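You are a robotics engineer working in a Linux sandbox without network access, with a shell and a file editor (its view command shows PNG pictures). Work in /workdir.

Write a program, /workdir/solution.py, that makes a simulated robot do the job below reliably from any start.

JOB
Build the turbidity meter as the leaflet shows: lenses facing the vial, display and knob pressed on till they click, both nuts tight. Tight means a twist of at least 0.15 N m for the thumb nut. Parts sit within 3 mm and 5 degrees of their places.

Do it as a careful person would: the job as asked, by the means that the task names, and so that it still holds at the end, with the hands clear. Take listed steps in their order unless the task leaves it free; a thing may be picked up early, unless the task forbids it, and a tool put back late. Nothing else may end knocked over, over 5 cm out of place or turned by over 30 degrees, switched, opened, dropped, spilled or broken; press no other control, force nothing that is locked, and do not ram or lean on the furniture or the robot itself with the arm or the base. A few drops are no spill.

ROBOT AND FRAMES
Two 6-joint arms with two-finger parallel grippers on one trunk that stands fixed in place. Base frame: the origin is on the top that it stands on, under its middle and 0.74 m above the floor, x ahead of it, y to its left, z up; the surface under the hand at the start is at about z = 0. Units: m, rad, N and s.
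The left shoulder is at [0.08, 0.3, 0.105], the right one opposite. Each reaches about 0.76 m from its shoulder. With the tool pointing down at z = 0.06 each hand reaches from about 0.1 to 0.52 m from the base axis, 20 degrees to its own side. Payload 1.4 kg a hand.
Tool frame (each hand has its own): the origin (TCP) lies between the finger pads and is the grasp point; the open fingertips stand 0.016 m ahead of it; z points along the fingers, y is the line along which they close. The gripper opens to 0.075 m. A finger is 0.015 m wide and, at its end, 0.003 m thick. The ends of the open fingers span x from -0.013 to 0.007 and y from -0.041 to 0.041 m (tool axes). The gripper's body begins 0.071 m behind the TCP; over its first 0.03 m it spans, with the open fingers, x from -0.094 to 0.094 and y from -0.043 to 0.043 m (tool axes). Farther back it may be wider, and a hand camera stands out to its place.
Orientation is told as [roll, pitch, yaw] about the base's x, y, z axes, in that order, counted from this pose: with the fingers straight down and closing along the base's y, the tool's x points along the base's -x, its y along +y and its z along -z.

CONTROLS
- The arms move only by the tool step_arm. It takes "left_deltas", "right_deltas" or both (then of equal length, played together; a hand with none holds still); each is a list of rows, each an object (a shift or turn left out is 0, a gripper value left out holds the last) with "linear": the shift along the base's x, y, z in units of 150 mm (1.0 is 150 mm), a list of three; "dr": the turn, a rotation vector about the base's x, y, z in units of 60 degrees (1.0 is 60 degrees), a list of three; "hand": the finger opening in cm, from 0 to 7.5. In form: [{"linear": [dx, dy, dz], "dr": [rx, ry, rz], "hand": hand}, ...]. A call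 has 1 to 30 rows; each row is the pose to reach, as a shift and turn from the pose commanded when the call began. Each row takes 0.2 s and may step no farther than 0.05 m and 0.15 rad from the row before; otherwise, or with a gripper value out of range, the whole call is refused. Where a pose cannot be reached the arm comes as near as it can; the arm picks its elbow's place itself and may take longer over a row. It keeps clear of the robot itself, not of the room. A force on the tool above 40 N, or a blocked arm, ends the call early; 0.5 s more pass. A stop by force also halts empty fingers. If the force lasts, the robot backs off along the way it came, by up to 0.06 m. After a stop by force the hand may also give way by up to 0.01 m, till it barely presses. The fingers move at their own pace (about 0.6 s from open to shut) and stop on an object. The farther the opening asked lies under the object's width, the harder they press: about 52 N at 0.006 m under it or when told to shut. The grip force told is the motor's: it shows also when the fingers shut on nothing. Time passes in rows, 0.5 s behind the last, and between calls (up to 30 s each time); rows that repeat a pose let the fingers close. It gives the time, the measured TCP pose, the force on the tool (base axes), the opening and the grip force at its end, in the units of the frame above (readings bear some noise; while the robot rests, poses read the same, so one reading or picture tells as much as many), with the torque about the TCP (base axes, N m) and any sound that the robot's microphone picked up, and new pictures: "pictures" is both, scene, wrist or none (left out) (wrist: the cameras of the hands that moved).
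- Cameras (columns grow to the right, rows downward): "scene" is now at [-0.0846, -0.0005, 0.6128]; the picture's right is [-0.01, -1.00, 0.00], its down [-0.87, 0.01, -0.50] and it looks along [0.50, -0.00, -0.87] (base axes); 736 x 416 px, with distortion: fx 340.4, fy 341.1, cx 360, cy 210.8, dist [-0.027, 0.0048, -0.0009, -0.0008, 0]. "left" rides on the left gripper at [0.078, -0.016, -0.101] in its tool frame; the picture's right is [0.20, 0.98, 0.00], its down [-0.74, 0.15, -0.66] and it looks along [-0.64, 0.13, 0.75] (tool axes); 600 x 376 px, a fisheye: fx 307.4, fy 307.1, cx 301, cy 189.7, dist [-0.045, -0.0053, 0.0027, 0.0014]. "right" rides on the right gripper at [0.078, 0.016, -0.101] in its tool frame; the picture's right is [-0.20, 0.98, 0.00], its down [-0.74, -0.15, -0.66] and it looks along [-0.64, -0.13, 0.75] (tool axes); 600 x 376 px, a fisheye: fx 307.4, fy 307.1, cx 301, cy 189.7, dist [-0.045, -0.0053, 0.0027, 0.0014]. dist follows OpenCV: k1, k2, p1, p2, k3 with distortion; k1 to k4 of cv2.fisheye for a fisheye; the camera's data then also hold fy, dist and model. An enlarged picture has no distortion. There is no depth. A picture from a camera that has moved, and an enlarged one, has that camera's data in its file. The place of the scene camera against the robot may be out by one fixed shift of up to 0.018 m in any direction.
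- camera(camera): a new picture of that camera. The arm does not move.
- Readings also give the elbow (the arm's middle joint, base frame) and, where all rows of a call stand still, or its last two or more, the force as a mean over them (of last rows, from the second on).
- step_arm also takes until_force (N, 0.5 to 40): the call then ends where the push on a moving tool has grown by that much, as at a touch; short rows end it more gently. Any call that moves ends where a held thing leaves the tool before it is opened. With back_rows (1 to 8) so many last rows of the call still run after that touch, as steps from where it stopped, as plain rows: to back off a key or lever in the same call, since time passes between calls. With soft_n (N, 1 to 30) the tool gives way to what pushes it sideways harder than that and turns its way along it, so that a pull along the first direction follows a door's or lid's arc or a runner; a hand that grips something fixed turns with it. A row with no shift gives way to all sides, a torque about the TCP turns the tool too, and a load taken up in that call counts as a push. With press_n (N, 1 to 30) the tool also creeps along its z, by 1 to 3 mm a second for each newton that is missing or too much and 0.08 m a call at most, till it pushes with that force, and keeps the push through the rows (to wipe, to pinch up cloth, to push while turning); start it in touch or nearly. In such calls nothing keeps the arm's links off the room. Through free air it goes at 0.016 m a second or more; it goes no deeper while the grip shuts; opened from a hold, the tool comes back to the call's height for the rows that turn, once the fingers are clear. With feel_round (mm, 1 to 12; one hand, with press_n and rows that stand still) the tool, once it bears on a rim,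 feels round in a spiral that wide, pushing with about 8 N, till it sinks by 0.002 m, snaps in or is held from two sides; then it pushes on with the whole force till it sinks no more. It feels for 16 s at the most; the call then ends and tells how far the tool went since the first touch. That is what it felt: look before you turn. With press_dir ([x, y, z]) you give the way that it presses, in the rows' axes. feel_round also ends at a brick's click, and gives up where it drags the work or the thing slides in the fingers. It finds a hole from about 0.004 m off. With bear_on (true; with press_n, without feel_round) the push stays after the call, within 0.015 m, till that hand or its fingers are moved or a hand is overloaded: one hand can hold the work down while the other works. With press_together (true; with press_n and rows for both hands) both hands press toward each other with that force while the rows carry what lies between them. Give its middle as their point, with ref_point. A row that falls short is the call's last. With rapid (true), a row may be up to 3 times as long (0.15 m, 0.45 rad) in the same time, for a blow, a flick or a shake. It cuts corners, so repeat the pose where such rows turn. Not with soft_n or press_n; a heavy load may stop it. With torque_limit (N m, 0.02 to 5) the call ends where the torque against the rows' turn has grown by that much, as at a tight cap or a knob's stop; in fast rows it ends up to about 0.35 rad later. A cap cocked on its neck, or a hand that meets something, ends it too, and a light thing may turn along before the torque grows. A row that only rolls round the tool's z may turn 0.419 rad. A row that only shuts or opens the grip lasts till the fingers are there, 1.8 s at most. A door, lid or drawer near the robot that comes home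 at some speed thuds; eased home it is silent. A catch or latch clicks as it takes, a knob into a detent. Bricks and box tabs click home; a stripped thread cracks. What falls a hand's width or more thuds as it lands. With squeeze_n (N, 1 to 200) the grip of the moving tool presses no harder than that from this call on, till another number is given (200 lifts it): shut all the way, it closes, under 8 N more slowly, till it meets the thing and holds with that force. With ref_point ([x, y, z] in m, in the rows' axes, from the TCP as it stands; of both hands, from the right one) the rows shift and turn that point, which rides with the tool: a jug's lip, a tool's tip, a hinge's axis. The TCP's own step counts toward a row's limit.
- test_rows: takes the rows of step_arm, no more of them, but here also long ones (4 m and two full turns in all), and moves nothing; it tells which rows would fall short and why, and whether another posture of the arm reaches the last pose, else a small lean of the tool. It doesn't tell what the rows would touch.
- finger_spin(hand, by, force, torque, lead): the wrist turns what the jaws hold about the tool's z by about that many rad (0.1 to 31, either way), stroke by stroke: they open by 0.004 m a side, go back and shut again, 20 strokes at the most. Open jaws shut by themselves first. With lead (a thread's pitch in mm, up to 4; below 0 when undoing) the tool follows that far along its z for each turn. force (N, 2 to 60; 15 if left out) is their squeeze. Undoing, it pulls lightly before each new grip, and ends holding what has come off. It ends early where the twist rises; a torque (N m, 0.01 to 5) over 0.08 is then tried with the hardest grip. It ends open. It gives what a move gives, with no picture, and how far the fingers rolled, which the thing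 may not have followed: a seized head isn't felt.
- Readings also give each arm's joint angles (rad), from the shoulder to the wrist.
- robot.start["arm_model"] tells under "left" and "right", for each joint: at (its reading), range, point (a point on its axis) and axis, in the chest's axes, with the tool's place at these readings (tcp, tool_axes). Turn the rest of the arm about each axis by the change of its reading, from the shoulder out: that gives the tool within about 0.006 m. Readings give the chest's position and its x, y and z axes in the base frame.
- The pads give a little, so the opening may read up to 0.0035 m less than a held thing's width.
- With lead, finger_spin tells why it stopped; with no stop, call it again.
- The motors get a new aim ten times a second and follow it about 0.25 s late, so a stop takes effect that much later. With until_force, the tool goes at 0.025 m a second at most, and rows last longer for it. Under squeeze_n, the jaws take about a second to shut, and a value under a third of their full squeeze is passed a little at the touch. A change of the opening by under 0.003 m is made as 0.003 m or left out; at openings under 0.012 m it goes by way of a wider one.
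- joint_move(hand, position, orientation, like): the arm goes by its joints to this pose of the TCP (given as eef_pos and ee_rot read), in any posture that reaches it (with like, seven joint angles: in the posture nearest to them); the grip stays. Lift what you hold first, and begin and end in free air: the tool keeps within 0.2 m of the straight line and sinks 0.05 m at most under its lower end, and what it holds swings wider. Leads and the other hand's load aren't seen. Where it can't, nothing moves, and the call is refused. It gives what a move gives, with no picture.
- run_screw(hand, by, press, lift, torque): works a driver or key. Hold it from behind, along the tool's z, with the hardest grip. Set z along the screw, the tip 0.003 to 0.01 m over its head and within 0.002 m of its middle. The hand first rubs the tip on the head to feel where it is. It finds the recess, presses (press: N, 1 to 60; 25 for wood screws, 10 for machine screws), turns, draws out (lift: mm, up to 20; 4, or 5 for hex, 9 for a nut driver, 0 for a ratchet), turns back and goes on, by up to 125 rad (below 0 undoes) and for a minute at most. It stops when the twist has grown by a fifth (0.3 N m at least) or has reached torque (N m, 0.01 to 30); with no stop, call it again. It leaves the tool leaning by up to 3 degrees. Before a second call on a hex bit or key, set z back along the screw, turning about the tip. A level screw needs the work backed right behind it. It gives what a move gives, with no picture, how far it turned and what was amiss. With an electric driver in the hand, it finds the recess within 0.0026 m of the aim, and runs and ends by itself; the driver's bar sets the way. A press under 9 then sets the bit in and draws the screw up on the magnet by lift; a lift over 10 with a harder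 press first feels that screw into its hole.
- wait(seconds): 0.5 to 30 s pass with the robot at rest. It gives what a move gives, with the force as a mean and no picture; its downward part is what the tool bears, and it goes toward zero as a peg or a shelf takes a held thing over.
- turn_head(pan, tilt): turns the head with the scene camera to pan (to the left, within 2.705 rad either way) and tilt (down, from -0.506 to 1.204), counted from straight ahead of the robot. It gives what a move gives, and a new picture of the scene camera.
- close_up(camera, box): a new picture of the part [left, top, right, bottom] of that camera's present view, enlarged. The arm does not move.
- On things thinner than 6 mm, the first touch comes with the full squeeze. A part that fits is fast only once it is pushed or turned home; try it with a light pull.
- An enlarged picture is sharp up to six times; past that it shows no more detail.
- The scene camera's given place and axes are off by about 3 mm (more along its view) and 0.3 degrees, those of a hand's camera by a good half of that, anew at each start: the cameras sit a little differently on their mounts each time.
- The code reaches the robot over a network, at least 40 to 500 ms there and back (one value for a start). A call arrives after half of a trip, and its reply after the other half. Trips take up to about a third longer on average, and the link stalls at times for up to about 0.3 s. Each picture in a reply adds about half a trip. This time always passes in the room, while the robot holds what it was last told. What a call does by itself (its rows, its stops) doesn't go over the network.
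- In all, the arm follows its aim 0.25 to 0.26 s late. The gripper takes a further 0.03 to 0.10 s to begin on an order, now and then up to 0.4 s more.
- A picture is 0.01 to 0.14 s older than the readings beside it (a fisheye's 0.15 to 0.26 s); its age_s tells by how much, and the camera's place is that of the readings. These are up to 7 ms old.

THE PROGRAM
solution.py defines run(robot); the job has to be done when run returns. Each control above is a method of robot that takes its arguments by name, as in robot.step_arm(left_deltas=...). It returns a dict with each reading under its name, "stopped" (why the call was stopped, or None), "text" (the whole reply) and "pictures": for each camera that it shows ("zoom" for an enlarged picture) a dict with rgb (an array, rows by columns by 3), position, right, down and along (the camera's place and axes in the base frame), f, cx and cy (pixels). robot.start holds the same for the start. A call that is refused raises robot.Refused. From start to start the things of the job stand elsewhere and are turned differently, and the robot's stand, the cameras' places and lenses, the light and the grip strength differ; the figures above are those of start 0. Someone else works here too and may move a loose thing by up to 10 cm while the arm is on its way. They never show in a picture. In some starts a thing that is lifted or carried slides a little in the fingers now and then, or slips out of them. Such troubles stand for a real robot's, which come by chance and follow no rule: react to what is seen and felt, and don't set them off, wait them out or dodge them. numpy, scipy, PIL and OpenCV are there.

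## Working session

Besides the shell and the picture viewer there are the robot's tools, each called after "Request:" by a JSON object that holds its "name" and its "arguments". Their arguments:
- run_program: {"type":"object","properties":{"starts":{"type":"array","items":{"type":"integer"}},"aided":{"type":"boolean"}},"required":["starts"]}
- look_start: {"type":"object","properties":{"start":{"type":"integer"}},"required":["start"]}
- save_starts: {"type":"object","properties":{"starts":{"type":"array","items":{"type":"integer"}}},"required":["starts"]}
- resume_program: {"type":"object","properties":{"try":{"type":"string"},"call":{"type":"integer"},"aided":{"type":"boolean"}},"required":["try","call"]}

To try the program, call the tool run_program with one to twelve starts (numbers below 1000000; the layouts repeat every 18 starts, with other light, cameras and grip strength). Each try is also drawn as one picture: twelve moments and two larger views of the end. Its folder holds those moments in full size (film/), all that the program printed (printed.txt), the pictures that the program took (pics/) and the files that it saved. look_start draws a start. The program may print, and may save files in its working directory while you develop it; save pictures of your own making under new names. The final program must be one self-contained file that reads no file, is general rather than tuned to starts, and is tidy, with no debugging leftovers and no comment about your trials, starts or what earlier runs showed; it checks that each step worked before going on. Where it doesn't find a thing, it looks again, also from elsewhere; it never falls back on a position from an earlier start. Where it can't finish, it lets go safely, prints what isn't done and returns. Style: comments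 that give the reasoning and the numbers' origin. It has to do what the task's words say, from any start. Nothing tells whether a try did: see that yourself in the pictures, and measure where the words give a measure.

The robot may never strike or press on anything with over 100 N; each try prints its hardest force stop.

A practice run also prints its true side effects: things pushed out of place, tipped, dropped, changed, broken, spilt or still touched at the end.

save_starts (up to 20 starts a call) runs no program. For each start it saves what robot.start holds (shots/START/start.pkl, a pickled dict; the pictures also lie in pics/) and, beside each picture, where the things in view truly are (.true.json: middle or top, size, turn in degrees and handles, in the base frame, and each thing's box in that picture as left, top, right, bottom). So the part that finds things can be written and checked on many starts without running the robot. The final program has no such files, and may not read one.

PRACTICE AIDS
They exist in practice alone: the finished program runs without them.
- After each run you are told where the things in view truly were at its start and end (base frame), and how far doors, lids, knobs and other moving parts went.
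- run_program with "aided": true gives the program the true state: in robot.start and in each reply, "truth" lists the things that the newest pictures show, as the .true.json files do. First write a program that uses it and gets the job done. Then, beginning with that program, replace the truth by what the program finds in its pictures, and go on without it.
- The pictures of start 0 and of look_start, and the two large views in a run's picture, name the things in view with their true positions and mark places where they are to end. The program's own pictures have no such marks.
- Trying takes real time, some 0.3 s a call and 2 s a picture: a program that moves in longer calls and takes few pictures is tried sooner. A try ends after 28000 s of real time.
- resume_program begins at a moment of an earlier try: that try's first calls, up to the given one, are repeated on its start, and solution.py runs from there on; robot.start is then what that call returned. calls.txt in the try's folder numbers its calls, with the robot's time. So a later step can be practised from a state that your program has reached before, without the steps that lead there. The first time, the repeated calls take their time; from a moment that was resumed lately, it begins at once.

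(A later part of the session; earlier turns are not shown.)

```bash
cd /workdir; cat src/i_building.py; cat dev/tail.py dev/ck.py
```

```text
# ----------------------------------------------------------------------------
# Building a part in.
# ----------------------------------------------------------------------------

class Search:
    """Where a seat's mouth may lie round its measured pose, given the dips that missed it."""

    def __init__(self, kind):
        # The third axis is a turn, told as the shift that it gives the part's ends.
        self.lever = 0 if kind in ROUND else SHAPES[kind].high[:2].max()
        ticks = np.arange(-15, 16) * 0.2
        self.places = np.stack(np.meshgrid(ticks, ticks, ticks[7:-7]), -1)
        square = dot(self.places[..., :2], self.places[..., :2])
        self.chance = ((np.exp(-square / (2 * 0.6 ** 2)) + 0.04 * np.exp(-square / (2 * 1.6 ** 2)))
                       * np.exp(-0.5 * (self.places[..., 2] / (0.01 + 0.3 * DEG * self.lever)) ** 2))

    def missed(self, at):
        """The seats have about half a millimetre of play to each side."""
        self.chance *= 1 - 0.8 * (np.abs(self.places - [*at[:2], at[5] * self.lever]).max(-1) < 0.5)

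    def best(self):
        x, y, end = self.places.reshape(-1, 3)[gaussian_filter(self.chance, 2).argmax()]
        return np.array([x, y, 0, 0, 0, end / max(self.lever, 1)])


LEVEL = np.array([1, 1, 0, 0, 0, 1])  # the parts of a change that keep a thing level
LAG = 4  # the hand stops up to so many mm over its aim; beyond that it pushes with 0.7 N per mm


class Builder(Finder):
    def aim(self, move, height, aside=np.zeros(6)):
        """The tool's pose with the held part that far over its seat."""
        return self.chassis.T @ raised(changed(move.seat, aside * LEVEL), height) @ inverse(move.arm.grip)

    def offset(self, move):
        """How the held part lies from its seat, in the chassis' axes."""
        return difference(inverse(self.chassis.T) @ move.arm.tool @ move.arm.grip, move.seat)

    def see_chassis(self, arm, pictures):
        if not self.observe(arm, pictures, self.chassis, 0.4):
            # A push may have shifted it.
            self.chassis.loosen(8, 4)
            if not self.observe(arm, pictures[:1], self.chassis):
                self.chassis.lost = True
                raise Trouble('the chassis is not where it was')

    def sight(self, move):
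        """Measure the chassis, the very feature that takes the part, and the part in the fingers."""
        arm, thing, seat = move.arm, move.thing, SEATS[move.thing.kind]
        if not self.holds(arm):
            raise Trouble(f'the {thing.kind} is not in the hand')
        carrier = self.first(seat.carrier)
        mouth = outline_of(thing.shape, 6, 60) * [1, 1, 0] + seat.gates[0] * UP
        points = np.vstack([apply(arm.grip, outline_of(thing.shape, 3, 60)),
                            apply(inverse(arm.tool) @ self.chassis.T @ move.seat, mouth)])
        pictures = [arm.photo(), arm.photo(points)]
        self.see_chassis(arm, pictures)
        on_pin = thing.kind in ('nut', 'knob')
        guide, place = (PIN, raised(move.seat, seat.gates[0])) if on_pin else (carrier.shape, carrier.seat)
        if place is not None:
            C = inverse(arm.tool) @ self.chassis.T
            fit = locate(pictures[1:], guide, C @ place, spread([0.6, 0.6, 0.3], [0.1, 0.1, 0.5], C),
                         self.scene(arm, [carrier]))
            if fit.quality > SURE and fit.count > 30:
                found = changed(place, difference(inverse(C) @ fit.T, place) * [1, 1, 0, 0, 0, not on_pin])
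                move.seat = found @ inverse(place) @ move.seat
                if not on_pin:
                    carrier.seat = found
        self.check_grip(arm, pictures[1])
        T = self.aim(move, 0)
        if arm.slack(T).min() < -0.03 or room(T, arm.opening + 4, self.obstacles()) < 0.1:
            raise Trouble(f'the {thing.kind} has slid too far in the fingers')

    def approach(self, move):
        """Bring the held part over the mouth of its seat."""
        arm, seat = move.arm, SEATS[move.thing.kind]
        self.chassis.loosen(1, 0.5)
        # The cover would hide the chassis, so it first hovers beside it, away from the camera's side.
        side = np.sign((inverse(self.chassis.T) @ self.aim(move, 0) @ arm.lens.T)[1, 3])
        aside = np.array([0, -60 * side * (move.thing.kind == 'cover'), 0, 0, 0, 0])
        self.travel(arm, self.aim(move, seat.free + 16, aside))
        self.sight(move)
        self.come_to(arm, self.aim(move, seat.free + 9, aside), 1.5)
        self.sight(move)
        if seat.free > seat.gates[0]:
            self.come_to(arm, self.aim(move, seat.free + 6), 1)
            arm.go(self.aim(move, seat.gates[0] + 7), stride=6, bearing=True)

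    def dip(self, move, gate, aside, beyond):
        """Lower the part at one spot, aiming `beyond` mm under the gate; returns where it stops.
        It always comes from the same side, so that the joints' friction errs alike each time."""
        move.arm.go(self.aim(move, gate + 7, aside + [1.5, 1.5, 0, 0, 0, 0]), self.aim(move, gate + 4, aside),
                    self.aim(move, gate - beyond, aside), stride=5, bearing=True)
        if not self.holds(move.arm):
            raise Trouble(f'the {move.thing.kind} is not in the hand')
        at = self.offset(move)
        say('  DIP', dv(at), 'aim', dv(aside * LEVEL)[[0, 1, 5]], 'gate', gate, 'beyond', beyond, 'F', move.arm.reading('wrist_force'))
        return at

    def feel_height(self, move, gate):
        """Pictures tell least well how far along the line of sight a part is. So it is touched down
        well beside its mouth, whose height is known. Returns by how much the hand missed its aim."""
        arm, beside = move.arm, np.array([0, -5, 0, 0, 0, 0])
        for beyond in (9, 14):
            at = self.dip(move, gate, beside, beyond)
            if at[2] > gate - beyond + LAG + 1.5:
                ray = unit(arm.grip[:3, 3] - arm.lens.eye)
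                arm.grip[:3, 3] += ray * np.clip(gate - at[2], -3.5, 3.5) / (arm.tool[2, :3] @ ray)
                break
        return at - beside

    def enter(self, move, gate, bottom, bias):
        """Dip the part at a gate till it goes through, and down to the height `bottom`."""
        arm, kind, search = move.arm, move.thing.kind, Search(move.thing.kind)
        # The display's pins take 6 N even when they fit. The cover, caught on one stud, pivots
        # in the fingers at 3 N; it is set on lightly, and only pushed when it lies as meant.
        beyond = {'display': 20, 'cover': 5}.get(kind, 9)
        for count in range(30):
            if count % 8 == 7:
                arm.go(self.aim(move, gate + 7), stride=5, bearing=True)
                self.sight(move)
            wanted = search.best()
            aside = wanted - bias
            at = self.dip(move, gate, aside, beyond)
            bias = bias + 0.6 * (at - wanted)
            if kind == 'cover' and count % 3 < 2 and norm((at - wanted) * [1, 1, 0, 0, 0, search.lever]) > 0.5:
                continue
            if kind == 'cover' or at[2] < gate - 2.8:
                if at[2] > bottom + 1:
                    arm.go(self.aim(move, bottom - LAG - 1, aside), stride=5, bearing=True)
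                say('  BOTTOM', dv(self.offset(move)), arm.reading('wrist_force'))
                if self.offset(move)[2] < bottom + max(2, (gate - bottom) / 4) or self.link.clicked:
                    return bias
                arm.go(self.aim(move, gate + 7, aside), stride=5, bearing=True)
                self.check_grip(arm)
            search.missed(at)
        arm.grasp.cost += 2
        raise Trouble(f'the {kind} does not go in')

    def press(self, move):
        """Push harder step by step, up to about 30 N, till the catch is heard."""
        for beyond in (12, 20, 28, 36, 44):
            if self.link.clicked or move.arm.go(self.aim(move, -beyond), stride=4, bearing=True):
                break
            say('  PUSH', beyond, dv(self.offset(move)), move.arm.reading('wrist_force'))

    def inspect(self, arm, thing, seat):
        """How a part lies from this pose in the chassis, or None if it is not seen near it."""
        self.chassis.loosen(1.5, 1)
        self.observe(arm, [arm.photo()], self.chassis, 0.4)
        C = inverse(arm.tool) @ self.chassis.T
        fit = locate([self.close_look(arm, thing)], thing.shape, C @ seat, spread([1, 1, 3], 2, C),
                     self.scene(arm, [thing]), 4, up=C[:3, 2])
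        miss = difference(inverse(C) @ fit.T, seat)
        say('   SEATED', thing.kind, dv(miss), round(fit.quality, 2))
        return miss if fit.quality > 0.4 else None

    def fit_in(self, move):
        arm, thing, seat = move.arm, move.thing, SEATS[move.thing.kind]
        self.approach(move)
        self.link.clicked = False
        bias = 0.9 * self.feel_height(move, seat.free) if seat.free == seat.gates[0] else np.zeros(6)
        for gate, bottom in zip(seat.gates, [gate + 7 for gate in seat.gates[1:]] + [seat.rest]):
            bias = self.enter(move, gate, bottom, bias)
        if thing.kind in CLICKING:
            self.press(move)
        rest = seat.rest * (thing.kind == 'nut')
        arm.go(self.aim(move, rest - LAG, -bias), stride=6, bearing=True)
        thing.seat = raised(move.seat, rest)
        self.let_go(arm)
        miss = self.inspect(arm, thing, thing.seat)
        if thing.kind in CLICKING and self.link.clicked:
            return
        if miss is None:
            thing.seat, thing.lost = None, True
            raise Trouble(f'the {thing.kind} is not seen in its seat')
        # A part that is not home lies on the rim; with one edge on the lowest, it tilts by 4 degrees.
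        high = miss[2] > 1 + (seat.gates[-1] - seat.rest) / 2
        if thing.kind in CLICKING or high or norm(miss[3:5]) > 3.5 * DEG:
            thing.put(self.chassis.T @ changed(thing.seat, miss))
            raise Trouble(f'the {thing.kind} is not home')


# ----------------------------------------------------------------------------
# Screwing a nut down. It takes six turns of 1 mm, clockwise from above.
# ----------------------------------------------------------------------------

class Strokes:
    """An arm's way round a nut: the yaws from `first` down to `last`, with one grasp."""

    def __init__(self, arm, nut, grasp, first, last):
        self.arm, self.nut, self.grasp, self.first, self.last = arm, nut, grasp, first, last

    def at(self, yaw, height=0):
        """The pads cover the nut's knurled rim all the way down if it counts as halfway."""
        return upright(*self.nut.T[:2, 3], SEATS['nut'].places[0][2, 3] + 3 + height, yaw) @ self.grasp.T

    @property
    def middle(self):
        return (self.first + self.last) / 2

    @property
    def yaw(self):
        return self.middle + wrap(yaw_of(self.arm.tool @ inverse(self.grasp.T)) - self.middle)

    def path(self, yaws, height=0):
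        return [self.arm.joints_at(self.at(yaw, height)) for yaw in yaws]

    def turn_to(self, yaw, step=0.13, height=0, **options):
        yaws = np.linspace(self.yaw, yaw, int(abs(yaw - self.yaw) / step) + 2)[1:]
        return self.arm.play(self.path(yaws, height), **options)

    def trim(self, link):
        """Keep within the robot's own margin round its body."""
        ends = []
        for end in (self.first, self.last):
            yaws = np.linspace(self.middle, end, 16)
            rows = self.arm.rows(self.arm.commands(self.path(yaws)))
            text = link.call('test_rows', **{f'{self.arm.side}_deltas': rows})['text']
            short = re.search(r'fall short: row (\d+)', text)
            ends.append(yaws[max(0, int(short.group(1)) - 3)] if short else end)
        self.first, self.last = ends


class Screwer(Builder):
    OPENING = 34  # 5 mm clear of the nut on each side

    def strokes_for(self, nut):
        """The longest free way round a nut. Near the mast, a tool that leans away gets farther."""
        things, options = self.obstacles(nut), []
        yaws = np.arange(126) * np.pi / 31.5
        for arm, grasp in itertools.product(self.arms, GRASPS['nut'][:7]):
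            strokes = Strokes(arm, nut, grasp, 0, 0)
            free = [strain(arm, T, 25) < 1.3 and room(T, self.OPENING, things) > 1 for T in map(strokes.at, yaws[:63])]
            for run in re.finditer('1+', ''.join(str(int(value)) for value in 2 * free)):
                first, last = yaws[run.end() - 1], yaws[run.start()]
                options.append((min(first - last, 3) - grasp.cost / 2, Strokes(arm, nut, grasp, first, last)))
        options.sort(key=lambda option: -option[0])
        return (strokes for _, strokes in options
                if strokes.first - strokes.last > 0.8 and self.allowed(strokes.arm, strokes.at(strokes.middle)))

    def regrip(self, strokes, yaw, squeeze):
        arm = strokes.arm
        arm.set_fingers(self.OPENING)
        if strokes.turn_to(yaw):
            raise Trouble('the hand was stopped beside the nut')
        self.come_to(arm, strokes.at(yaw), 1.5)
        arm.set_fingers(0, squeeze_n=squeeze)
        if abs(arm.opening - 23) > 3:
            raise Trouble('the nut is not between the fingers')

    def wrench(self, strokes):
        """Twist slowly with the full grip, bearing down so that the chassis stays put. Returns if
        the twist rose by 0.25 N m, which leaves a margin over the 0.15 N m asked for."""
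        arm, start = strokes.arm, min(strokes.first, max(strokes.yaw, strokes.middle + 0.3))
        self.regrip(strokes, start, 200)
        arm.go(strokes.at(start, -9), bearing=True)
        stopped = strokes.turn_to(start - 0.55, 0.02, -9, torque_limit=0.25, bearing=True)
        say('  WRENCH', round((start - strokes.yaw) / DEG), arm.reading('ft_torque'), arm.reading('wrist_force'), stopped)
        arm.go(strokes.at(strokes.yaw, -2), bearing=True)
        return 'torque' in (stopped or '')

    def tighten(self, nut):
        for strokes in self.strokes_for(nut):
            arm = strokes.arm
            self.travel(arm, strokes.at(strokes.middle, 28), self.OPENING)
            strokes.trim(self.link)
            say('  RANGE', arm.side, strokes.grasp.pitch, round(strokes.first - strokes.last, 2))
            if strokes.first - strokes.last > 0.7:
                break
        else:
            raise Trouble('no hand can turn the nut')
        self.come_to(arm, strokes.at(strokes.middle, 22), 1.5)
        miss = self.inspect(arm, nut, nut.seat)
        if miss is not None:
            nut.seat = changed(nut.seat, miss * [0.5, 0.5, 0, 0, 0, 0])
        self.come_to(arm, strokes.at(strokes.middle), 1.5)
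        tight, limit = False, nut.turns + 10
        while not tight and nut.turns < limit:
            # A light grip slips before the thread or the chassis' hold on the table gives.
            self.regrip(strokes, strokes.first, 12)
            stopped = strokes.turn_to(strokes.last, torque_limit=0.1)
            nut.turns += max(0.5, strokes.first - strokes.yaw) / (2 * np.pi)
            say('  STROKE', round(nut.turns, 2), dv(difference(arm.tool, strokes.at(strokes.yaw))), arm.reading('ft_torque'), stopped)
            tight = (stopped or nut.turns > 7.5) and self.wrench(strokes)
        arm.set_fingers(self.OPENING)
        arm.go(strokes.at(strokes.yaw, 25))
        home = raised(nut.seat, SEATS['nut'].places[0][2, 3] - nut.seat[2, 3])
        miss = self.inspect(arm, nut, home)
        # A picture tells its height to 1.5 mm; it has to bear out more if the turns were too few.
        if not tight or miss is None or miss[2] > (4.5 if nut.turns > 5.5 else 2):
            strokes.grasp.cost += 1
            raise Trouble('the nut is not tight')
        nut.seat = home


# ----------------------------------------------------------------------------
# The job.
# ----------------------------------------------------------------------------

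class Job(Screwer):
    def __init__(self, robot):
        super().__init__(robot)
        self.done = [self.chassis]

    def advance(self, kind):
        """Make the next move toward building in one part of this kind."""
        parts = [thing for thing in self.things if thing.kind == kind and thing not in self.done]
        if not self.find([self.chassis] + parts[:1] * all(part.lost for part in parts)):
            raise Trouble(f'the {"chassis" if self.chassis.lost else kind} is nowhere to be seen')
        started = [part for part in parts if part.seat is not None]
        if started:
            self.tighten(started[0])
            self.done.append(started[0])
            return
        moves = [move for move in (self.plan(part) for part in parts if not part.lost) if move]
        if not moves:
            for part in parts:
                part.lost = True
            raise Trouble(f'no hand can take the {kind} to its seat')
        move = min(moves, key=lambda move: move.cost)
        say('=====', kind, move.arm.side, 'width', move.grasp.width, 'pitch', move.grasp.pitch, 'cost', round(move.cost, 1), 'spot' if move.seat is None else '')
        self.pick(move)
        if move.seat is None:
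            self.set_down(move.arm, move.spot)
            return
        self.fit_in(move)
        if kind != 'nut':
            self.done.append(move.thing)

    def free_hands(self):
        """After a trouble: lift the hands straight out of the work, and set down what they hold."""
        for arm in self.arms:
            if arm.held and not self.holds(arm):
                arm.held.lost, arm.held = True, None
            if not arm.held and arm.reading('grasp_force') > 3:
                arm.set_fingers(min(75, arm.opening + 8))
            if arm.tool[2, 3] < 125:
                follow(arm, route(arm, raised(arm.tool, 130 - arm.tool[2, 3]), [], 0, 0))
            if arm.held:
                thing, grasp = arm.held, Grasp(inverse(arm.grip), arm.grasp.width, 0, 0)
                self.find([self.chassis])
                spots = (spot for spot in self.spots(thing) if any(self.takes(thing, spot, {(arm, grasp): 0})))
                spot = next(spots, None)
                if spot is None:
                    raise Trouble(f'there is no place for the {thing.kind}')
                self.set_down(arm, spot)

    def take_step(self, kind):
        """Build in one part of this kind. That takes three moves at most; the rest are for troubles."""
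        count, troubled = len(self.done), False
        for _ in range(10):
            try:
                if troubled:
                    self.free_hands()
                self.advance(kind)
                troubled = False
            except (Trouble, self.link.robot.Refused) as trouble:
                print(f'{kind}: {trouble}')
                say('TROUBLE', trouble)
                troubled = True
            if len(self.done) > count:
                return
        raise Trouble(f'the {kind} could not be built in')

    def withdraw(self):
        try:
            self.free_hands()
            for arm in self.arms:
                self.park(arm)
        except (Trouble, self.link.robot.Refused) as trouble:
            print(f'The hands are not clear: {trouble}')


def run(robot):
    job = Job(robot)
    try:
        job.survey()
        for kind in STEPS:
            job.take_step(kind)
    except (Trouble, robot.Refused) as trouble:
        print(f'Stopped: {trouble}')
    job.withdraw()
    left = STEPS[len(job.done) - 1:]
    print(f'Not built in: {", ".join(left)}.' if left else 'The meter is built.')


# ---- development only ----
import pickle, time as _time, traceback
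np.set_printoptions(precision=2, suppress=True, linewidth=200)
KIND={'meter chassis':'chassis','optics block':'block','lamp card':'lamp','beam sensor card':'beam','scatter sensor card':'scatter','main board':'board','battery pack':'battery','display module':'display','meter cover':'cover','thumb nut':'nut','reading knob':'knob','measuring vial':'vial','light hood':'hood'}
_F=open('log.txt','w'); _N=[0]; _LINK=[None]
def say(*a): print(*a,file=_F,flush=True)
def dv(d): return np.r_[d[:3],d[3:]/DEG]
_call=Link.call
def _logged(self,name,**k):
    _LINK[0]=self; before=self.last; r=_call(self,name,**k); _N[0]+=1
    if 'left_eef_pos' in r and name!='turn_head':
        hs=[h for h in SIDES if h+'_deltas' in k or k.get('hand')==h]
        for h in hs:
            n=len(k.get(h+'_deltas',[])); o={a:b for a,b in k.items() if 'deltas' not in a and a!='hand'}
            say(f"#{_N[0]} t={r['t']:.0f} {name[:4]} {h[0]} n={n}",(1000*np.array(r[h+'_eef_pos'])).round(1),'F',np.array(r[h+'_wrist_force']),'Tz',r[h+'_ft_torque'][2],'w',round(1000*r[h+'_gripper_width'],1),r[h+'_grasp_force'],o or '',r['stopped'] or '')
        extra=[l for l in r['text'].split('\n') if not l.startswith(('t:','left_','right_','chest','head pan','left joints','right joints'))]
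        if extra: say('      TEXT',' | '.join(extra)[:600])
        keys={a for a in set(r)-set(before)-{'stopped','text','pictures','truth'} if 'allow' not in a and 'mean force' not in a}
        if keys: say('      KEYS',{a:r[a] for a in keys})
    return r
Link.call=_logged
SAVE={'vial','knob','nut','pin','hood','battery','cover','group','block','lamp','beam','scatter','board','display'}
def _name(shape): return next((n for n,s in {**SHAPES,'pin':PIN,'leaflet':LEAFLET,'f1':FINGERS[1],'f-1':FINGERS[-1]}.items() if s is shape),'group')
def _plain(shape): return [(_plain(s),T) for s,T in shape.members] if isinstance(shape,Group) else _name(shape)
KEEP=False; _locate=locate; _K=[0]
def locate(pictures,shape,prior,covariance,others=(),*a,**k):
    t=_time.process_time(); f=_locate(pictures,shape,prior,covariance,others,*a,**k); _K[0]+=1
    name=_name(shape)
    if name in SAVE and (f.quality<0.62 or KEEP):
        pickle.dump(dict(pics=[{**p.__dict__,'pyramid':{},'rgb':cv2.imencode('.png',p.rgb)[1]} for p in pictures],shape=_plain(shape),prior=prior,cov=covariance,others=[(_plain(s),T) for s,T in others],a=a,k=k,T=f.T),open(f'fit{_K[0]:03d}.pkl','wb'))
    say(f'   fit{_K[0]} {name} q={f.quality:.2f} n={f.count}','d',dv(difference(f.T,prior)),'sd',dv(np.sqrt(np.diag(f.covariance))),f'{_time.process_time()-t:.1f}s')
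    if pictures[0].model is None or f.quality<0.5:
        pic=pictures[0]; im=(255*(pic.rgb/255.)**0.75).astype(np.uint8)
        e=Edges(pic,shape,f.T,others,pic.pixel_size(f.T[:3,3]),most=500)
        if len(e.points):
            e.trace(level_for(pic,f.T[:3,3],0.12),5); g,w,J=e.match(f.T,2*np.maximum(np.hypot(0.12,e.vague)/pic.pixel_size(f.T[:3,3]),0.5*e.scale))
            for p,ww in zip(e.pixels,w): cv2.circle(im,tuple((p*16).astype(int)),18,(0,255,0) if ww>0.4 else (255,0,0),-1,cv2.LINE_AA,4)
        cv2.imwrite(f'fit{_K[0]:03d}.jpg',im[::-1,::-1,::-1] if pic.rgb.shape[1]!=736 else im[...,::-1],[cv2.IMWRITE_JPEG_QUALITY,88])
    return f
def truth_things(reply):
    return [(KIND[t['name']],t) for t in reply.get('truth',[]) if t['name'] in KIND]
def tell_truth(b,kinds=None):
    if 'truth' not in b.link.robot.start: return
    T=truth_things(b.link.call('camera',camera='scene')); c=[t for k,t in T if k=='chassis']
    C=upright(1000*c[0]['centre'][0],1000*c[0]['centre'][1],0,c[0]['yaw']*DEG) if c else b.chassis.T
    for k,t in T:
        if kinds is None or k in kinds:
            p=apply(inverse(C),1000*np.array(t['centre']))
            say('   TRUTH',k,t['centre'],'in chassis',p.round(1),'foot',round(p[2]-500*t['size'][2],1),'yaw',round(wrap(t['yaw']*DEG-yaw_of(C))/DEG,1),'tilt',t.get('tilt'))
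import os
def checkpoint(b,step):
    b.link.call('wait',seconds=0.5)
    eye=lambda a:{k:({**v.__dict__,'pyramid':{}} if k=='lens' else v) for k,v in a.__dict__.items() if k not in('link','belief','held','grasp')}
    pickle.dump(dict(step=step,x=b.belief.x,P=b.belief.P,things=[(t.kind,t.index,t.rest,t.seat,t.lost) for t in b.things],done=[b.things.index(t) for t in b.done],
      arms=[eye(a) for a in b.arms],head=eye(b.head),n=_N[0],clutter=[T for _,T in b.clutter]),open(f'ck{step:02d}.pkl','wb')); say('CHECKPOINT',step,'call',_N[0])
def restore(robot,cls,path=None):
    d=pickle.load(open(path or open('/workdir/dev/resume.txt').read().strip(),'rb'))
    b=cls.__new__(cls); b.link=Link(robot); b.belief=Belief(); b.belief.x,b.belief.P=d['x'],d['P']; b.things=[]; b.clutter=[(LEAFLET,T) for T in d['clutter']]
    def eye(cls,v):
        a=cls.__new__(cls); a.__dict__.update(v); a.link,a.belief=b.link,b.belief; a.held=a.grasp=None
        a.lens=Picture.__new__(Picture); a.lens.__dict__.update(v['lens']); return a
    b.arms=[eye(Arm,v) for v in d['arms']]; b.head=eye(Head,d['head'])
    for kind,index,rest,seat,lost in d['things']:
        t=Thing.__new__(Thing); t.turns=0; t.belief,t.kind,t.shape,t.index,t.rest,t.seat,t.lost=b.belief,kind,SHAPES[kind],index,rest,seat,lost; b.things.append(t)
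    b.chassis=b.things[0]; b.done=[b.things[i] for i in d['done']]
    for t in b.things: t.chassis=b.chassis
    _N[0]=d['n']; return b,d['step']
LAST=13
def run(robot):
    if robot.start['t']>1: job,first=restore(robot,Job)
    else: job=Job(robot); first=0
    try:
        if not first: job.survey()
        say('FOUND',[(t.kind,'LOST' if t.lost else np.r_[t.T[:2,3],yaw_of(t.T)/DEG].round(1).tolist()) for t in job.things]); say('HEAD',dv(job.belief.x[job.head.index]))
        for step in range(first,LAST):
            checkpoint(job,step); job.take_step(STEPS[step]); tell_truth(job,[STEPS[step]])
    except Exception:
        say(traceback.format_exc()); print('Stopped:',traceback.format_exc().splitlines()[-1])
    job.withdraw(); tell_truth(job)
    left=STEPS[len(job.done)-1:]; print(f'Not built in: {", ".join(left)}.' if left else 'The meter is built.'); say('END',left,'cpu',round(_time.process_time()))
```

```bash
cd /workdir; f=runs/021_start0/log.txt; n=$(grep -n "===== display" $f | head -1 | cut -d: -f1); sed -n "$n,+110p" $f | grep -v "fit[0-9]" | cut -c1-200
```

```text
===== display right width 30 pitch 0 cost 0.3 
#251 t=346 step r n=2 [185.6 113.   99.3] F [ 0.7 -0.1 -0.5] Tz 0.0 w 20.0 0.1  
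#252 t=350 step r n=18 [362.1 -15.2  56.4] F [-0.9 -1.5  0.7] Tz 0.0 w 41.9 0.0  
#254 t=352 step r n=3 [362.1 -15.9  38.6] F [-0.5  1.5  0.5] Tz -0.01 w 41.9 0.0  
#255 t=353 step r n=2 [362.2 -15.6  36.1] F [ 0.5  0.8 -0.9] Tz -0.01 w 41.9 0.0  
   WAYS display 0.92 0.62
#257 t=355 step r n=4 [360.9 -15.2  17.8] F [-1.  -1.   0.1] Tz 0.01 w 41.9 0.0  
#258 t=356 step r n=2 [361.4 -15.4  18.3] F [-0.9 -0.5 -0.6] Tz -0.02 w 41.9 0.0  
#259 t=357 step r n=1 [361.5 -15.3  18.5] F [-1.4 -0.3 -0.3] Tz -0.03 w 29.1 52.5 {'squeeze_n': 200} 
#260 t=358 step r n=2 [360.5 -15.5  23.7] F [ 0.8  0.7 -1.1] Tz 0.04 w 29.1 52.2  
#262 t=364 step r n=25 [187.  116.2  78.9] F [ 0.2 -0.1 -0.7] Tz 0.01 w 29.1 51.7  
#265 t=366 step r n=2 [186.7 116.7  71.7] F [ 0.4  0.1 -0.8] Tz 0.04 w 29.1 52.0  
#268 t=368 step r n=8 [183.5 111.9  62.2] F [ 1.3 -0.8  5.7] Tz -0.01 w 29.1 52.0  
  DIP [-0.91 -5.46  5.15  0.38  0.06  0.12] aim [ 0. -5.  0.] gate 6.3 beyond 9 F [1.3, -0.8, 5.7]
#269 t=372 step r n=13 [186.1 116.9  60.8] F [0.7 0.  8. ] Tz 0.0 w 29.1 53.0  
  DIP [-1.29  0.41  4.77  0.77  0.11  0.1 ] aim [ 0.82  0.41 -0.1 ] gate 6.3 beyond 20 F [0.7, 0.0, 8.0]
#270 t=376 step r n=15 [186.  116.3  59.6] F [2.  1.6 9.1] Tz -0.05 w 29.1 52.0  
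  DIP [-1.29 -0.2   3.66  0.67  0.51  0.13] aim [ 1.59  0.17 -0.16] gate 6.3 beyond 20 F [2.0, 1.6, 9.1]
#271 t=379 step r n=15 [187.  116.7  59.5] F [0.5 1.1 9.2] Tz 0.03 w 29.1 51.8  
  DIP [-0.54  0.65  3.5   1.01  0.45 -0.17] aim [ 2.37  0.29 -0.24] gate 6.3 beyond 20 F [0.5, 1.1, 9.2]
#272 t=380 step r n=4 [186.9 116.6  60. ] F [-0.9 -1.   2.7] Tz 0.04 w 29.1 51.8  
  BOTTOM [-0.58  0.53  4.04  1.01  0.43 -0.16] [-0.9, -1.0, 2.7]
#273 t=382 step r n=5 [186.8 115.4  68.3] F [-0.5 -1.4 -1. ] Tz 0.02 w 29.1 51.8  
#275 t=385 step r n=10 [186.5 116.5  59.9] F [ 1.  -1.   8.2] Tz -0.04 w 29.1 51.8  
  DIP [-0.8   0.23  3.79  0.91  0.65 -0.2 ] aim [ 2.89 -0.1  -0.14] gate 6.3 beyond 20 F [1.0, -1.0, 8.2]
#276 t=389 step r n=15 [186.8 116.2  59.9] F [ 1.1  1.7 10.2] Tz -0.01 w 29.1 51.7  
  DIP [-0.4   0.13  3.78  1.12  0.66  0.14] aim [ 3.49 -0.24 -0.02] gate 6.3 beyond 20 F [1.1, 1.7, 10.2]
#277 t=392 step r n=15 [186.8 116.1  59.9] F [ 0.3 -0.3  7.4] Tz 0.01 w 29.1 52.3  
  DIP [-0.4   0.16  3.7   1.52  0.76  0.29] aim [ 4.05 -0.52 -0.11] gate 6.3 beyond 20 F [0.3, -0.3, 7.4]
#278 t=396 step r n=15 [187.7 116.1  60.2] F [0.  1.2 8.4] Tz 0.01 w 29.1 51.3  
  DIP [ 0.33  0.46  4.08  1.3   0.92 -0.  ] aim [ 4.53 -0.74 -0.28] gate 6.3 beyond 20 F [0.0, 1.2, 8.4]
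#279 t=398 step r n=7 [185.9 115.2  67.1] F [-0.5 -0.4 -0.8] Tz 0.05 w 29.1 52.2  
#282 t=402 step r n=11 [187.3 116.3  59.7] F [1.2 0.7 8.5] Tz -0.04 w 29.1 52.3  
  DIP [ 0.71  1.11  4.76  1.35  0.73 -0.11] aim [ 4.38 -1.34 -0.28] gate 6.3 beyond 20 F [1.2, 0.7, 8.5]
#283 t=405 step r n=15 [185.8 115.5  62.3] F [ 0.  -1.4  9.8] Tz 0.02 w 29.1 51.8  
  DIP [-0.32 -0.05  7.15  1.91  0.65 -0.01] aim [ 4.07 -2.24 -0.21] gate 6.3 beyond 20 F [0.0, -1.4, 9.8]
#284 t=409 step r n=15 [186.8 115.2  62. ] F [ 1.  -0.1  8.9] Tz -0.05 w 29.1 51.8  
  DIP [ 0.68 -0.08  6.93  1.5   0.62 -0.11] aim [ 4.58 -2.45 -0.21] gate 6.3 beyond 20 F [1.0, -0.1, 8.9]
#285 t=412 step r n=15 [186.5 115.1  62.1] F [1.4 1.4 9.4] Tz -0.02 w 29.1 52.0  
  DIP [ 0.34 -0.23  6.92  1.74  0.84 -0.14] aim [ 4.01 -3.05 -0.14] gate 6.3 beyond 20 F [1.4, 1.4, 9.4]
#286 t=416 step r n=15 [186.4 115.2  62.4] F [1.7 0.3 8.5] Tz -0.01 w 29.1 51.8  
  DIP [ 0.3  -0.15  7.14  1.89  0.6  -0.12] aim [ 3.61 -3.39 -0.06] gate 6.3 beyond 20 F [1.7, 0.3, 8.5]
#287 t=420 step r n=15 [186.4 115.   62.5] F [0.1 0.2 8.5] Tz 0.0 w 29.1 52.2  
  DIP [ 0.37 -0.28  7.14  2.12  0.6  -0.13] aim [ 3.31 -3.78  0.01] gate 6.3 beyond 20 F [0.1, 0.2, 8.5]
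#288 t=423 step r n=15 [185.2 113.   64.2] F [ 1.8 -0.3  9.9] Tz -0.01 w 29.1 51.7  
  DIP [ 0.06 -2.8   9.05  1.42  0.59  0.07] aim [ 2.97 -4.1   0.09] gate 6.3 beyond 20 F [1.8, -0.3, 9.9]
#289 t=427 step r n=15 [185.5 113.6  64.3] F [1.4 0.6 8.6] Tz -0.03 w 29.1 51.7  
  DIP [ 0.03 -2.05  9.02  1.7   0.71  0.16] aim [ 2.81 -2.9   0.05] gate 6.3 beyond 20 F [1.4, 0.6, 8.6]
#290 t=429 step r n=7 [185.  115.2  70.3] F [-0.3 -0.5  0.3] Tz 0.05 w 29.1 51.9  
#293 t=432 step r n=11 [185.9 114.8  64.1] F [0.2 0.6 9.1] Tz 0.02 w 29.1 51.7  
  DIP [-1.16 -0.48  9.06  1.53  1.01  0.37] aim [ 2.67 -2.15 -0.04] gate 6.3 beyond 20 F [0.2, 0.6, 9.1]
#294 t=436 step r n=15 [186.5 114.4  63.9] F [ 1.4  0.1 10. ] Tz -0.01 w 29.1 52.1  
  DIP [-0.45 -0.66  8.77  1.41  0.94 -0.03] aim [ 3.25 -2.34 -0.26] gate 6.3 beyond 20 F [1.4, 0.1, 10.0]
#295 t=440 step r n=15 [186.5 114.5  64. ] F [-0.4  0.1  9.3] Tz -0.01 w 29.1 52.0  
  DIP [-0.46 -0.44  8.65  1.84  0.87  0.01] aim [ 4.   -2.62 -0.24] gate 6.3 beyond 20 F [-0.4, 0.1, 9.3]
#296 t=443 step r n=15 [186.5 114.8  64.1] F [ 0.3  0.9 10.2] Tz 0.0 w 29.1 52.4  
  DIP [-0.63 -0.16  8.64  1.89  0.99 -0.01] aim [ 4.51 -2.96 -0.25] gate 6.3 beyond 20 F [0.3, 0.9, 10.2]
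#297 t=447 step r n=15 [187.  113.9  64.2] F [1.3 0.2 9.8] Tz -0.02 w 29.1 52.1  
  DIP [ 0.05 -0.93  8.76  1.48  1.25 -0.08] aim [ 5.13 -3.46 -0.24] gate 6.3 beyond 20 F [1.3, 0.2, 9.8]
#298 t=450 step r n=15 [187.4 115.9  65.2] F [0.6 0.5 9.2] Tz 0.02 w 29.1 52.1  
  DIP [-0.28  1.15  9.53  1.79  1.02  0.04] aim [ 4.94 -1.31 -0.2 ] gate 6.3 beyond 20 F [0.6, 0.5, 9.2]
#299 t=454 step r n=15 [188.  113.2  65.2] F [ 0.4 -0.9  9.1] Tz -0.01 w 29.1 52.1  
  DIP [ 1.3  -1.05  9.46  1.94  1.03  0.02] aim [ 6.11 -3.28 -0.22] gate 6.3 beyond 20 F [0.4, -0.9, 9.1]
#300 t=458 step r n=15 [188.5 112.8  65.3] F [0.6 0.4 9.3] Tz 0.01 w 29.1 52.3  
  DIP [ 2.01 -1.42  9.64  1.4   0.77  0.05] aim [ 6.13 -2.12 -0.23] gate 6.3 beyond 20 F [0.6, 0.4, 9.3]
#301 t=460 step r n=7 [185.  114.6  72.4] F [-0.2 -1.2 -1. ] Tz -0.04 w 29.1 52.2  
#304 t=463 step r n=11 [187.4 115.5  64.2] F [0.7 0.7 9.9] Tz -0.04 w 29.1 52.1  
  DIP [ 0.2   0.55  7.66  1.54  1.01 -0.13] aim [ 5.65 -1.15 -0.27] gate 6.3 beyond 20 F [0.7, 0.7, 9.9]
#305 t=467 step r n=15 [187.8 115.5  64. ] F [ 0.8  0.3 10.5] Tz -0.03 w 29.1 52.2  
  DIP [ 0.41  0.75  7.37  1.65  1.37 -0.1 ] aim [ 6.25 -1.36 -0.19] gate 6.3 beyond 20 F [0.8, 0.3, 10.5]
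#306 t=470 step r n=15 [187.5 115.4  62.4] F [0.3 1.2 8.4] Tz 0.0 w 29.1 52.2  
  DIP [ 0.16  0.4   5.81  1.3   1.45 -0.04] aim [ 6.92 -1.69 -0.12] gate 6.3 beyond 20 F [0.3, 1.2, 8.4]
#307 t=474 step r n=15 [187.9 115.3  62.3] F [ 0.8  1.9 10.1] Tz -0.04 w 29.1 51.6  
  DIP [0.5  0.47 5.67 1.33 1.59 0.18] aim [ 7.67 -1.81 -0.1 ] gate 6.3 beyond 20 F [0.8, 1.9, 10.1]
#308 t=478 step r n=15 [188.7 114.7  62.1] F [0.3 1.1 9.1] Tz -0.05 w 29.1 52.3  
  DIP [1.52 0.25 5.43 1.42 1.43 0.3 ] aim [ 8.21 -1.97 -0.2 ] gate 6.3 beyond 20 F [0.3, 1.1, 9.1]
#309 t=481 step r n=15 [187.7 114.7  62.4] F [ 0.5 -0.2  7.1] Tz -0.07 w 29.1 52.3  
  DIP [0.65 0.01 5.54 1.88 1.4  0.23] aim [ 7.34 -3.21 -0.38] gate 6.3 beyond 20 F [0.5, -0.2, 7.1]
#310 t=485 step r n=15 [187.6 114.8  62.3] F [ 0.9  0.6 10. ] Tz 0.03 w 29.1 51.6  
  DIP [ 0.53  0.07  5.39  1.88  1.38 -0.06] aim [ 7.31 -3.82 -0.52] gate 6.3 beyond 20 F [0.9, 0.6, 10.0]
TROUBLE the display does not go in
```

```bash
cd /workdir; for s in 1 5 11 15; do f=runs/021_start$s/log.txt; n=$(grep -n "===== display" $f | tail -1 | cut -d: -f1); echo "--- $s"; sed -n "$n,+80p" $f | grep -E "DIP|BOTTOM|PUSH|SEATED|snap|=====" | cut -c1-200 | sed '/cover/,$d'; done
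```

```text
--- 1
===== display left width 30 pitch 0 cost 0.2 
  DIP [ 0.54 -4.51  6.88  0.14 -0.37  0.  ] aim [ 0. -5.  0.] gate 6.3 beyond 9 F [1.2, 0.2, 8.5]
      TEXT heard: snap
      KEYS {'heard': 'snap'}
  DIP [ 0.49  0.03  0.45  0.74 -0.58 -0.01] aim [-0.48 -0.44 -0.  ] gate 6.3 beyond 20 F [1.0, 0.1, 13.7]
  BOTTOM [ 0.49  0.03  0.45  0.74 -0.58 -0.01] [1.0, 0.1, 13.7]
   SEATED display [ 0.55  0.    1.48  0.55 -0.31  0.16] 0.93
--- 5
===== display left width 30 pitch 10 cost 2.8 
  DIP [ 0.35 -5.68  5.42 -0.15  0.   -0.3 ] aim [ 0. -5.  0.] gate 6.3 beyond 9 F [0.2, 0.3, 7.0]
  DIP [-0.72 -0.3   5.6   0.7   0.2   0.12] aim [-0.32  0.61  0.27] gate 6.3 beyond 20 F [-1.1, 0.4, 14.8]
  DIP [0.35 0.7  5.57 0.79 0.29 0.13] aim [0.31 0.79 0.19] gate 6.3 beyond 20 F [-0.9, 0.7, 15.8]
  DIP [-0.56  1.67  5.57  1.13  0.32 -0.11] aim [0.02 0.18 0.12] gate 6.3 beyond 20 F [-1.1, 0.2, 15.4]
  DIP [-0.03 -0.99  5.49  0.67  0.15 -0.11] aim [ 0.36 -0.94  0.18] gate 6.3 beyond 20 F [-0.3, 1.3, 14.9]
  DIP [-0.54  0.45  5.43  0.83  0.28 -0.04] aim [ 0.38 -0.27  0.25] gate 6.3 beyond 20 F [-1.3, 0.1, 14.9]
  DIP [-0.01  0.36  5.75  1.03  0.53 -0.08] aim [ 0.9  -0.74  0.27] gate 6.3 beyond 20 F [-1.9, -0.3, 14.0]
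  DIP [-0.15 -0.94  5.58  1.02  0.57  0.26] aim [ 1.23 -1.08  0.32] gate 6.3 beyond 20 F [-0.3, 0.5, 13.2]
  DIP [ 1.3  -0.19  5.21  1.1   0.36 -0.06] aim [ 1.56 -0.64  0.16] gate 6.3 beyond 20 F [-0.8, 1.0, 14.4]
  DIP [ 0.91  0.01  5.28  0.92  0.37 -0.09] aim [ 0.82 -0.64  0.2 ] gate 6.3 beyond 20 F [-0.6, 1.0, 14.3]
  DIP [ 0.73 -0.3   5.31  0.91  0.39 -0.08] aim [ 0.39 -0.77  0.25] gate 6.3 beyond 20 F [-1.9, 0.2, 14.2]
  DIP [-1.17 -0.02  2.71  0.74  0.33 -0.04] aim [-0.13 -0.71  0.3 ] gate 6.3 beyond 20 F [-0.6, 1.3, 12.5]
  BOTTOM [-1.41 -0.1   3.23  0.73  0.34 -0.04] [-1.0, 1.5, 5.4]
  PUSH 12 [-0.94  0.07  2.85  0.71  0.36 -0.04] [-1.3, 1.7, 10.8]
      TEXT heard: snap
      KEYS {'heard': 'snap'}
  PUSH 20 [-0.46 -0.06 -0.17  0.87  0.41  0.11] [-0.4, 1.7, 14.5]
   SEATED display [-0.86  0.01  0.81 -0.17  0.16  0.45] 0.89
--- 11
===== display left width 30 pitch 0 cost 0.3 
  DIP [-0.98 -5.08  6.2   0.06 -0.55  0.09] aim [ 0. -5.  0.] gate 6.3 beyond 9 F [1.2, -1.7, 7.7]
  DIP [ 0.91  1.01  5.07  0.9  -1.42  0.  ] aim [ 0.88  0.07 -0.08] gate 6.3 beyond 20 F [1.2, 0.8, 7.3]
  DIP [ 1.3   0.33  3.11  0.49 -1.14 -0.07] aim [ 0.33 -0.54 -0.08] gate 6.3 beyond 20 F [0.8, 0.6, 8.6]
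  BOTTOM [ 1.39  0.3   3.62  0.49 -1.15 -0.07] [-1.1, 2.2, 2.7]
  DIP [ 1.17  0.3   3.26  0.52 -1.31 -0.12] aim [-0.45 -0.74 -0.04] gate 6.3 beyond 20 F [0.9, -0.8, 9.2]
  BOTTOM [ 0.86  0.34  3.67  0.52 -1.32 -0.12] [0.2, 2.2, 2.2]
  DIP [-0.32  0.21  3.33  0.14 -1.14  0.37] aim [-1.15 -0.92  0.03] gate 6.3 beyond 20 F [0.2, 0.7, 9.6]
  BOTTOM [ 0.29 -0.05  3.72  0.25 -1.09  0.26] [0.5, 0.0, 3.4]
  DIP [ 0.86 -0.25  3.32  0.43 -1.23  0.12] aim [-0.75 -1.24 -0.19] gate 6.3 beyond 20 F [0.4, -0.4, 9.5]
  BOTTOM [ 0.38 -0.33  3.73  0.54 -1.23  0.23] [-1.4, 1.3, 2.4]
  DIP [ 0.78  0.24  3.33  0.41 -1.35  0.24] aim [-1.35 -1.41 -0.26] gate 6.3 beyond 20 F [0.7, -0.2, 10.3]
  BOTTOM [ 0.88  0.2   3.84  0.4  -1.35  0.12] [-0.6, -0.6, 2.8]
  DIP [ 0.45  0.49  3.43  0.71 -1.48 -0.15] aim [-1.82 -1.79 -0.41] gate 6.3 beyond 20 F [0.1, 0.0, 9.7]
  BOTTOM [ 0.5   0.36  3.84  0.71 -1.49 -0.27] [-0.1, 1.3, 3.6]
--- 15
===== display right width 30 pitch 0 cost 0.8 
  DIP [-0.13 -3.65  5.73 -0.03  0.18  0.  ] aim [ 0. -5.  0.] gate 6.3 beyond 9 F [0.5, 0.0, 9.7]
  DIP [ 0.27 -0.57  5.7   0.64  0.04  0.28] aim [ 0.12 -1.21 -0.  ] gate 6.3 beyond 20 F [1.1, -1.7, 19.7]
      TEXT heard: snap
      KEYS {'heard': 'snap'}
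  DIP [-0.52  0.92  0.21  0.77  0.38  0.29] aim [-0.04 -0.67 -0.17] gate 6.3 beyond 20 F [0.6, -0.1, 15.7]
  BOTTOM [-0.52  0.92  0.21  0.77  0.38  0.29] [0.6, -0.1, 15.7]
   SEATED display [-0.16  0.31  0.38 -0.16  0.38  0.31] 0.92
```

```bash
cd /workdir; grep -l "feel_round\|press_n" dev/*.py; grep -n "feel_round\|press_n" dev/*.py | cut -c1-220 | head; grep -rl "feel_round" runs/*/log.txt runs/*/printed.txt runs/*/calls.txt 2>/dev/null | head; f=runs/021_start3/log.txt; n=$(grep -n "===== board" $f | head -1 | cut -d: -f1); sed -n "$n,+60p" $f | cut -c1-180
```

```text
dev/e1.py
dev/e3.py
dev/e1.py:47:        if k=='display': arm.play([arm.read]*5,press_n=25); say('    pressed',dv(difference(arm.tool@arm.grip,goal(0)@arm.grip)))
dev/e3.py:53:            arm.play([arm.read]*3,press_n=10,feel_round=4,press_dir=down); say('  OVER felt',over())
dev/e3.py:63:            arm.play([arm.read]*(12 if n>10 else 5),press_n=n,press_dir=down); say('  OVER pressed',over())
runs/010_start10/log.txt
runs/010_start8/log.txt
===== board right width 14 pitch 0 cost 1.5 
#201 t=291 step r n=8 [278.3  69.6  70.1] F [ 0.  -0.8 -1.3] Tz -0.02 w 25.9 0.1  
   fit125 board q=0.69 n=260 d [-1.15 -1.65 -0.99  0.15 -0.09  0.3 ] sd [0.34 0.12 0.62 0.27 0.3  0.28] 0.1s
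   fit126 display q=0.83 n=260 d [ 0.73 -0.27 -0.14  0.05  0.02  0.15] sd [0.29 0.55 0.6  0.24 0.28 0.34] 0.0s
   fit127 nut q=0.87 n=122 d [-0.56 -0.33  0.22 -0.1   0.05  0.09] sd [0.15 0.37 0.53 0.22 0.27 4.99] 0.0s
   fit128 knob q=0.90 n=182 d [ 0.13 -0.15  0.14 -0.02  0.02  0.04] sd [0.28 0.39 0.36 0.21 0.24 5.  ] 0.0s
   fit129 nut q=0.00 n=0 d [0. 0. 0. 0. 0. 0.] sd [0.39 0.56 0.69 0.21 0.24 4.99] 0.0s
#203 t=293 step r n=3 [280.2  73.1  55.7] F [ 0.  -0.3  0.6] Tz -0.01 w 25.9 0.0  
#204 t=294 step r n=2 [278.6  72.1  48.7] F [ 0.   0.1 -0.5] Tz 0.01 w 25.9 0.0  
#205 t=295 step r n=2 [279.9  73.4  51.9] F [ 0.3 -0.3  0.5] Tz -0.02 w 25.9 0.1  
   fit130 board q=0.72 n=260 d [ 0.98  0.59 -0.65  0.1  -0.1  -0.17] sd [0.25 0.07 0.39 0.19 0.23 0.13] 0.0s
   fit131 board q=0.49 n=260 d [ 1.03  0.6  -0.3   0.19  0.17 -0.11] sd [0.25 0.07 0.42 0.16 0.22 0.14] 0.0s
   WAYS board 0.72 0.49
#207 t=296 step r n=2 [279.   70.9  48.6] F [ 0.5  1.4 -0.6] Tz -0.01 w 25.9 0.2  
#208 t=297 step r n=2 [278.9  71.4  51.5] F [ 0.8  0.5 -0.2] Tz 0.0 w 25.9 0.1  
#209 t=298 step r n=2 [279.1  71.7  53.7] F [-1.4 -1.3 -1.3] Tz 0.01 w 25.9 0.0  
   fit132 board q=0.71 n=260 d [ 0.27 -0.28 -0.49  0.08 -0.09  0.09] sd [0.24 0.07 0.38 0.18 0.23 0.12] 0.1s
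#211 t=300 step r n=4 [278.6  72.5  38.3] F [ 0.2  0.  -0.1] Tz 0.0 w 25.9 0.0  
#212 t=301 step r n=2 [278.9  72.8  34. ] F [ 0.  -0.2  0.6] Tz 0.01 w 25.9 0.2  
#213 t=302 step r n=1 [278.8  72.6  32.8] F [0.2 1.3 2.1] Tz 0.0 w 13.0 54.8 {'squeeze_n': 200} 
#214 t=303 step r n=2 [277.7  72.2  39.3] F [1.7 2.5 0. ] Tz 0.02 w 13.0 55.4  
   fit133 board q=0.75 n=260 d [ 0.13 -0.04 -0.31  0.04 -0.18  0.11] sd [0.24 0.07 0.29 0.2  0.45 0.14] 0.1s
   fit134 board q=0.75 n=260 d [ 0.3  -0.02 -0.55  0.06 -0.19  0.13] sd [0.32 0.08 0.39 0.21 0.55 0.14] 0.2s
#216 t=306 step r n=7 [175.5  63.7  64.8] F [-0.6 -1.6 -1.5] Tz -0.03 w 13.0 55.0  
   fit135 group q=0.69 n=292 d [ 2.85  0.43  0.56  0.02  0.15 -0.29] sd [0.19 0.08 0.34 0.13 0.17 0.06] 0.3s
   fit136 board q=0.81 n=260 d [ 0.03  0.   -0.15  0.01 -0.16 -0.06] sd [0.24 0.06 0.29 0.19 0.38 0.13] 0.1s
   fit137 board q=0.81 n=260 d [ 0.09  0.01 -0.25  0.02 -0.2  -0.06] sd [0.31 0.07 0.38 0.19 0.44 0.13] 0.2s
#219 t=308 step r n=2 [174.2  61.3  55.8] F [ 0.   1.5 -0.7] Tz -0.01 w 13.0 54.5  
#220 t=308 step r n=2 [173.9  60.9  55.9] F [ 0.   0.6 -0.2] Tz -0.02 w 13.0 54.5  
#221 t=310 step r n=2 [173.7  60.3  57.8] F [ 1.1  0.  -1. ] Tz -0.04 w 13.0 55.0  
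   fit138 group q=0.72 n=309 d [ 0.14  0.62 -0.13 -0.16  0.08  0.11] sd [0.18 0.07 0.28 0.11 0.14 0.06] 0.1s
   fit139 board q=0.81 n=260 d [ 0.05  0.   -0.07  0.09 -0.    0.  ] sd [0.24 0.07 0.29 0.19 0.38 0.13] 0.0s
   fit140 board q=0.81 n=260 d [ 0.1   0.01 -0.14  0.08  0.01  0.  ] sd [0.31 0.07 0.39 0.19 0.45 0.13] 0.1s
#224 t=312 step r n=8 [175.7  62.1  47.2] F [-0.3  2.1  0.7] Tz -0.05 w 13.0 55.0  
  DIP [ 0.63 -2.4   2.43 -0.15 -0.68  0.34] aim [ 0. -5.  0.] gate 4.5 beyond 9 F [-0.3, 2.1, 0.7]
#225 t=315 step r n=10 [174.4  62.7  46.3] F [-0.7  0.3  0.4] Tz -0.03 w 13.0 55.2  
  DIP [-0.28 -0.88  3.57 -0.16 -0.67  0.28] aim [-0.57 -2.34 -0.31] gate 4.5 beyond 9 F [-0.7, 0.3, 0.4]
#226 t=318 step r n=11 [173.9  64.6  49.5] F [0.3 0.9 2.3] Tz 0.0 w 13.0 54.8  
  DIP [ 1.65 -0.19  6.68 -0.17 -0.82  0.17] aim [-0.4  -1.62 -0.48] gate 4.5 beyond 9 F [0.3, 0.9, 2.3]
#227 t=321 step r n=11 [173.6  63.1  48.1] F [0.1 0.  2.4] Tz -0.04 w 13.0 54.7  
  DIP [ 0.01 -0.09  5.32 -0.29 -0.65  0.05] aim [-1.39 -1.38 -0.58] gate 4.5 beyond 9 F [0.1, 0.0, 2.4]
#228 t=323 step r n=11 [173.2  63.1  47.8] F [1.4 1.1 1.9] Tz 0.0 w 13.0 54.8  
  DIP [-0.02  0.2   4.96 -0.52 -0.82  0.05] aim [-1.4  -0.81 -0.61] gate 4.5 beyond 9 F [1.4, 1.1, 1.9]
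#229 t=326 step r n=11 [173.5  63.3  48.1] F [0.2 0.4 2.3] Tz -0.05 w 13.0 54.4  
  DIP [ 0.17 -0.09  5.26 -0.58 -0.76  0.05] aim [-0.79 -1.17 -0.64] gate 4.5 beyond 9 F [0.2, 0.4, 2.3]
#230 t=329 step r n=11 [173.6  63.   46.1] F [0.4 2.  1.7] Tz 0.01 w 13.0 55.3  
  DIP [-0.2  -0.29  3.26 -0.7  -0.76 -0.06] aim [-1.93 -0.92 -0.67] gate 4.5 beyond 9 F [0.4, 2.0, 1.7]
#231 t=332 step r n=11 [173.9  62.3  45.9] F [ 0.3 -0.1  2.9] Tz -0.01 w 13.0 55.2  
  DIP [-0.93 -0.68  3.09 -0.81 -0.65 -0.06] aim [-2.29 -0.42 -0.63] gate 4.5 beyond 9 F [0.3, -0.1, 2.9]
#232 t=334 step r n=5 [172.9  63.6  58.5] F [-1.  -3.4 -2.1] Tz -0.04 w 13.0 54.9  
   fit141 group q=0.69 n=301 d [ 1.14  0.04  0.45 -0.16  0.18  0.06] sd [0.18 0.07 0.29 0.11 0.15 0.07] 0.2s
   fit142 board q=0.79 n=260 d [-0.65 -0.12  1.11 -0.05  0.05 -0.04] sd [0.24 0.07 0.29 0.2  0.39 0.14] 0.1s
   fit143 board q=0.79 n=260 d [-1.31 -0.24  2.03  0.03 -0.01 -0.08] sd [0.31 0.08 0.39 0.2  0.45 0.14] 0.3s
#235 t=337 step r n=8 [171.8  60.9  49.5] F [-0.2  1.9  4.9] Tz -0.01 w 13.0 54.8  
  DIP [-0.91  1.54  6.07 -0.37 -0.6  -0.15] aim [-2.01  0.43 -0.59] gate 4.5 beyond 9 F [-0.2, 1.9, 4.9]
#236 t=340 step r n=11 [172.   62.8  49.7] F [0.  2.  2.6] Tz 0.01 w 13.0 55.1  
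  DIP [ 1.07  1.49  6.13 -0.39 -0.98 -0.04] aim [-1.83 -0.13 -0.5 ] gate 4.5 beyond 9 F [0.0, 2.0, 2.6]
#237 t=342 step r n=11 [172.3  60.6  49.4] F [0.5 0.8 4.2] Tz 0.01 w 13.0 55.0  
  DIP [-1.29  1.12  5.93 -0.27 -0.58  0.07] aim [-2.83 -0.67 -0.48] gate 4.5 beyond 9 F [0.5, 0.8, 4.2]
#238 t=345 step r n=11 [173.7  62.6  48.1] F [1.  0.4 0. ] Tz -0.02 w 13.0 55.1  
  DIP [ 0.88 -0.37  4.45 -0.76 -1.09  0.01] aim [-2.01 -0.78 -0.52] gate 4.5 beyond 9 F [1.0, 0.4, 0.0]
```

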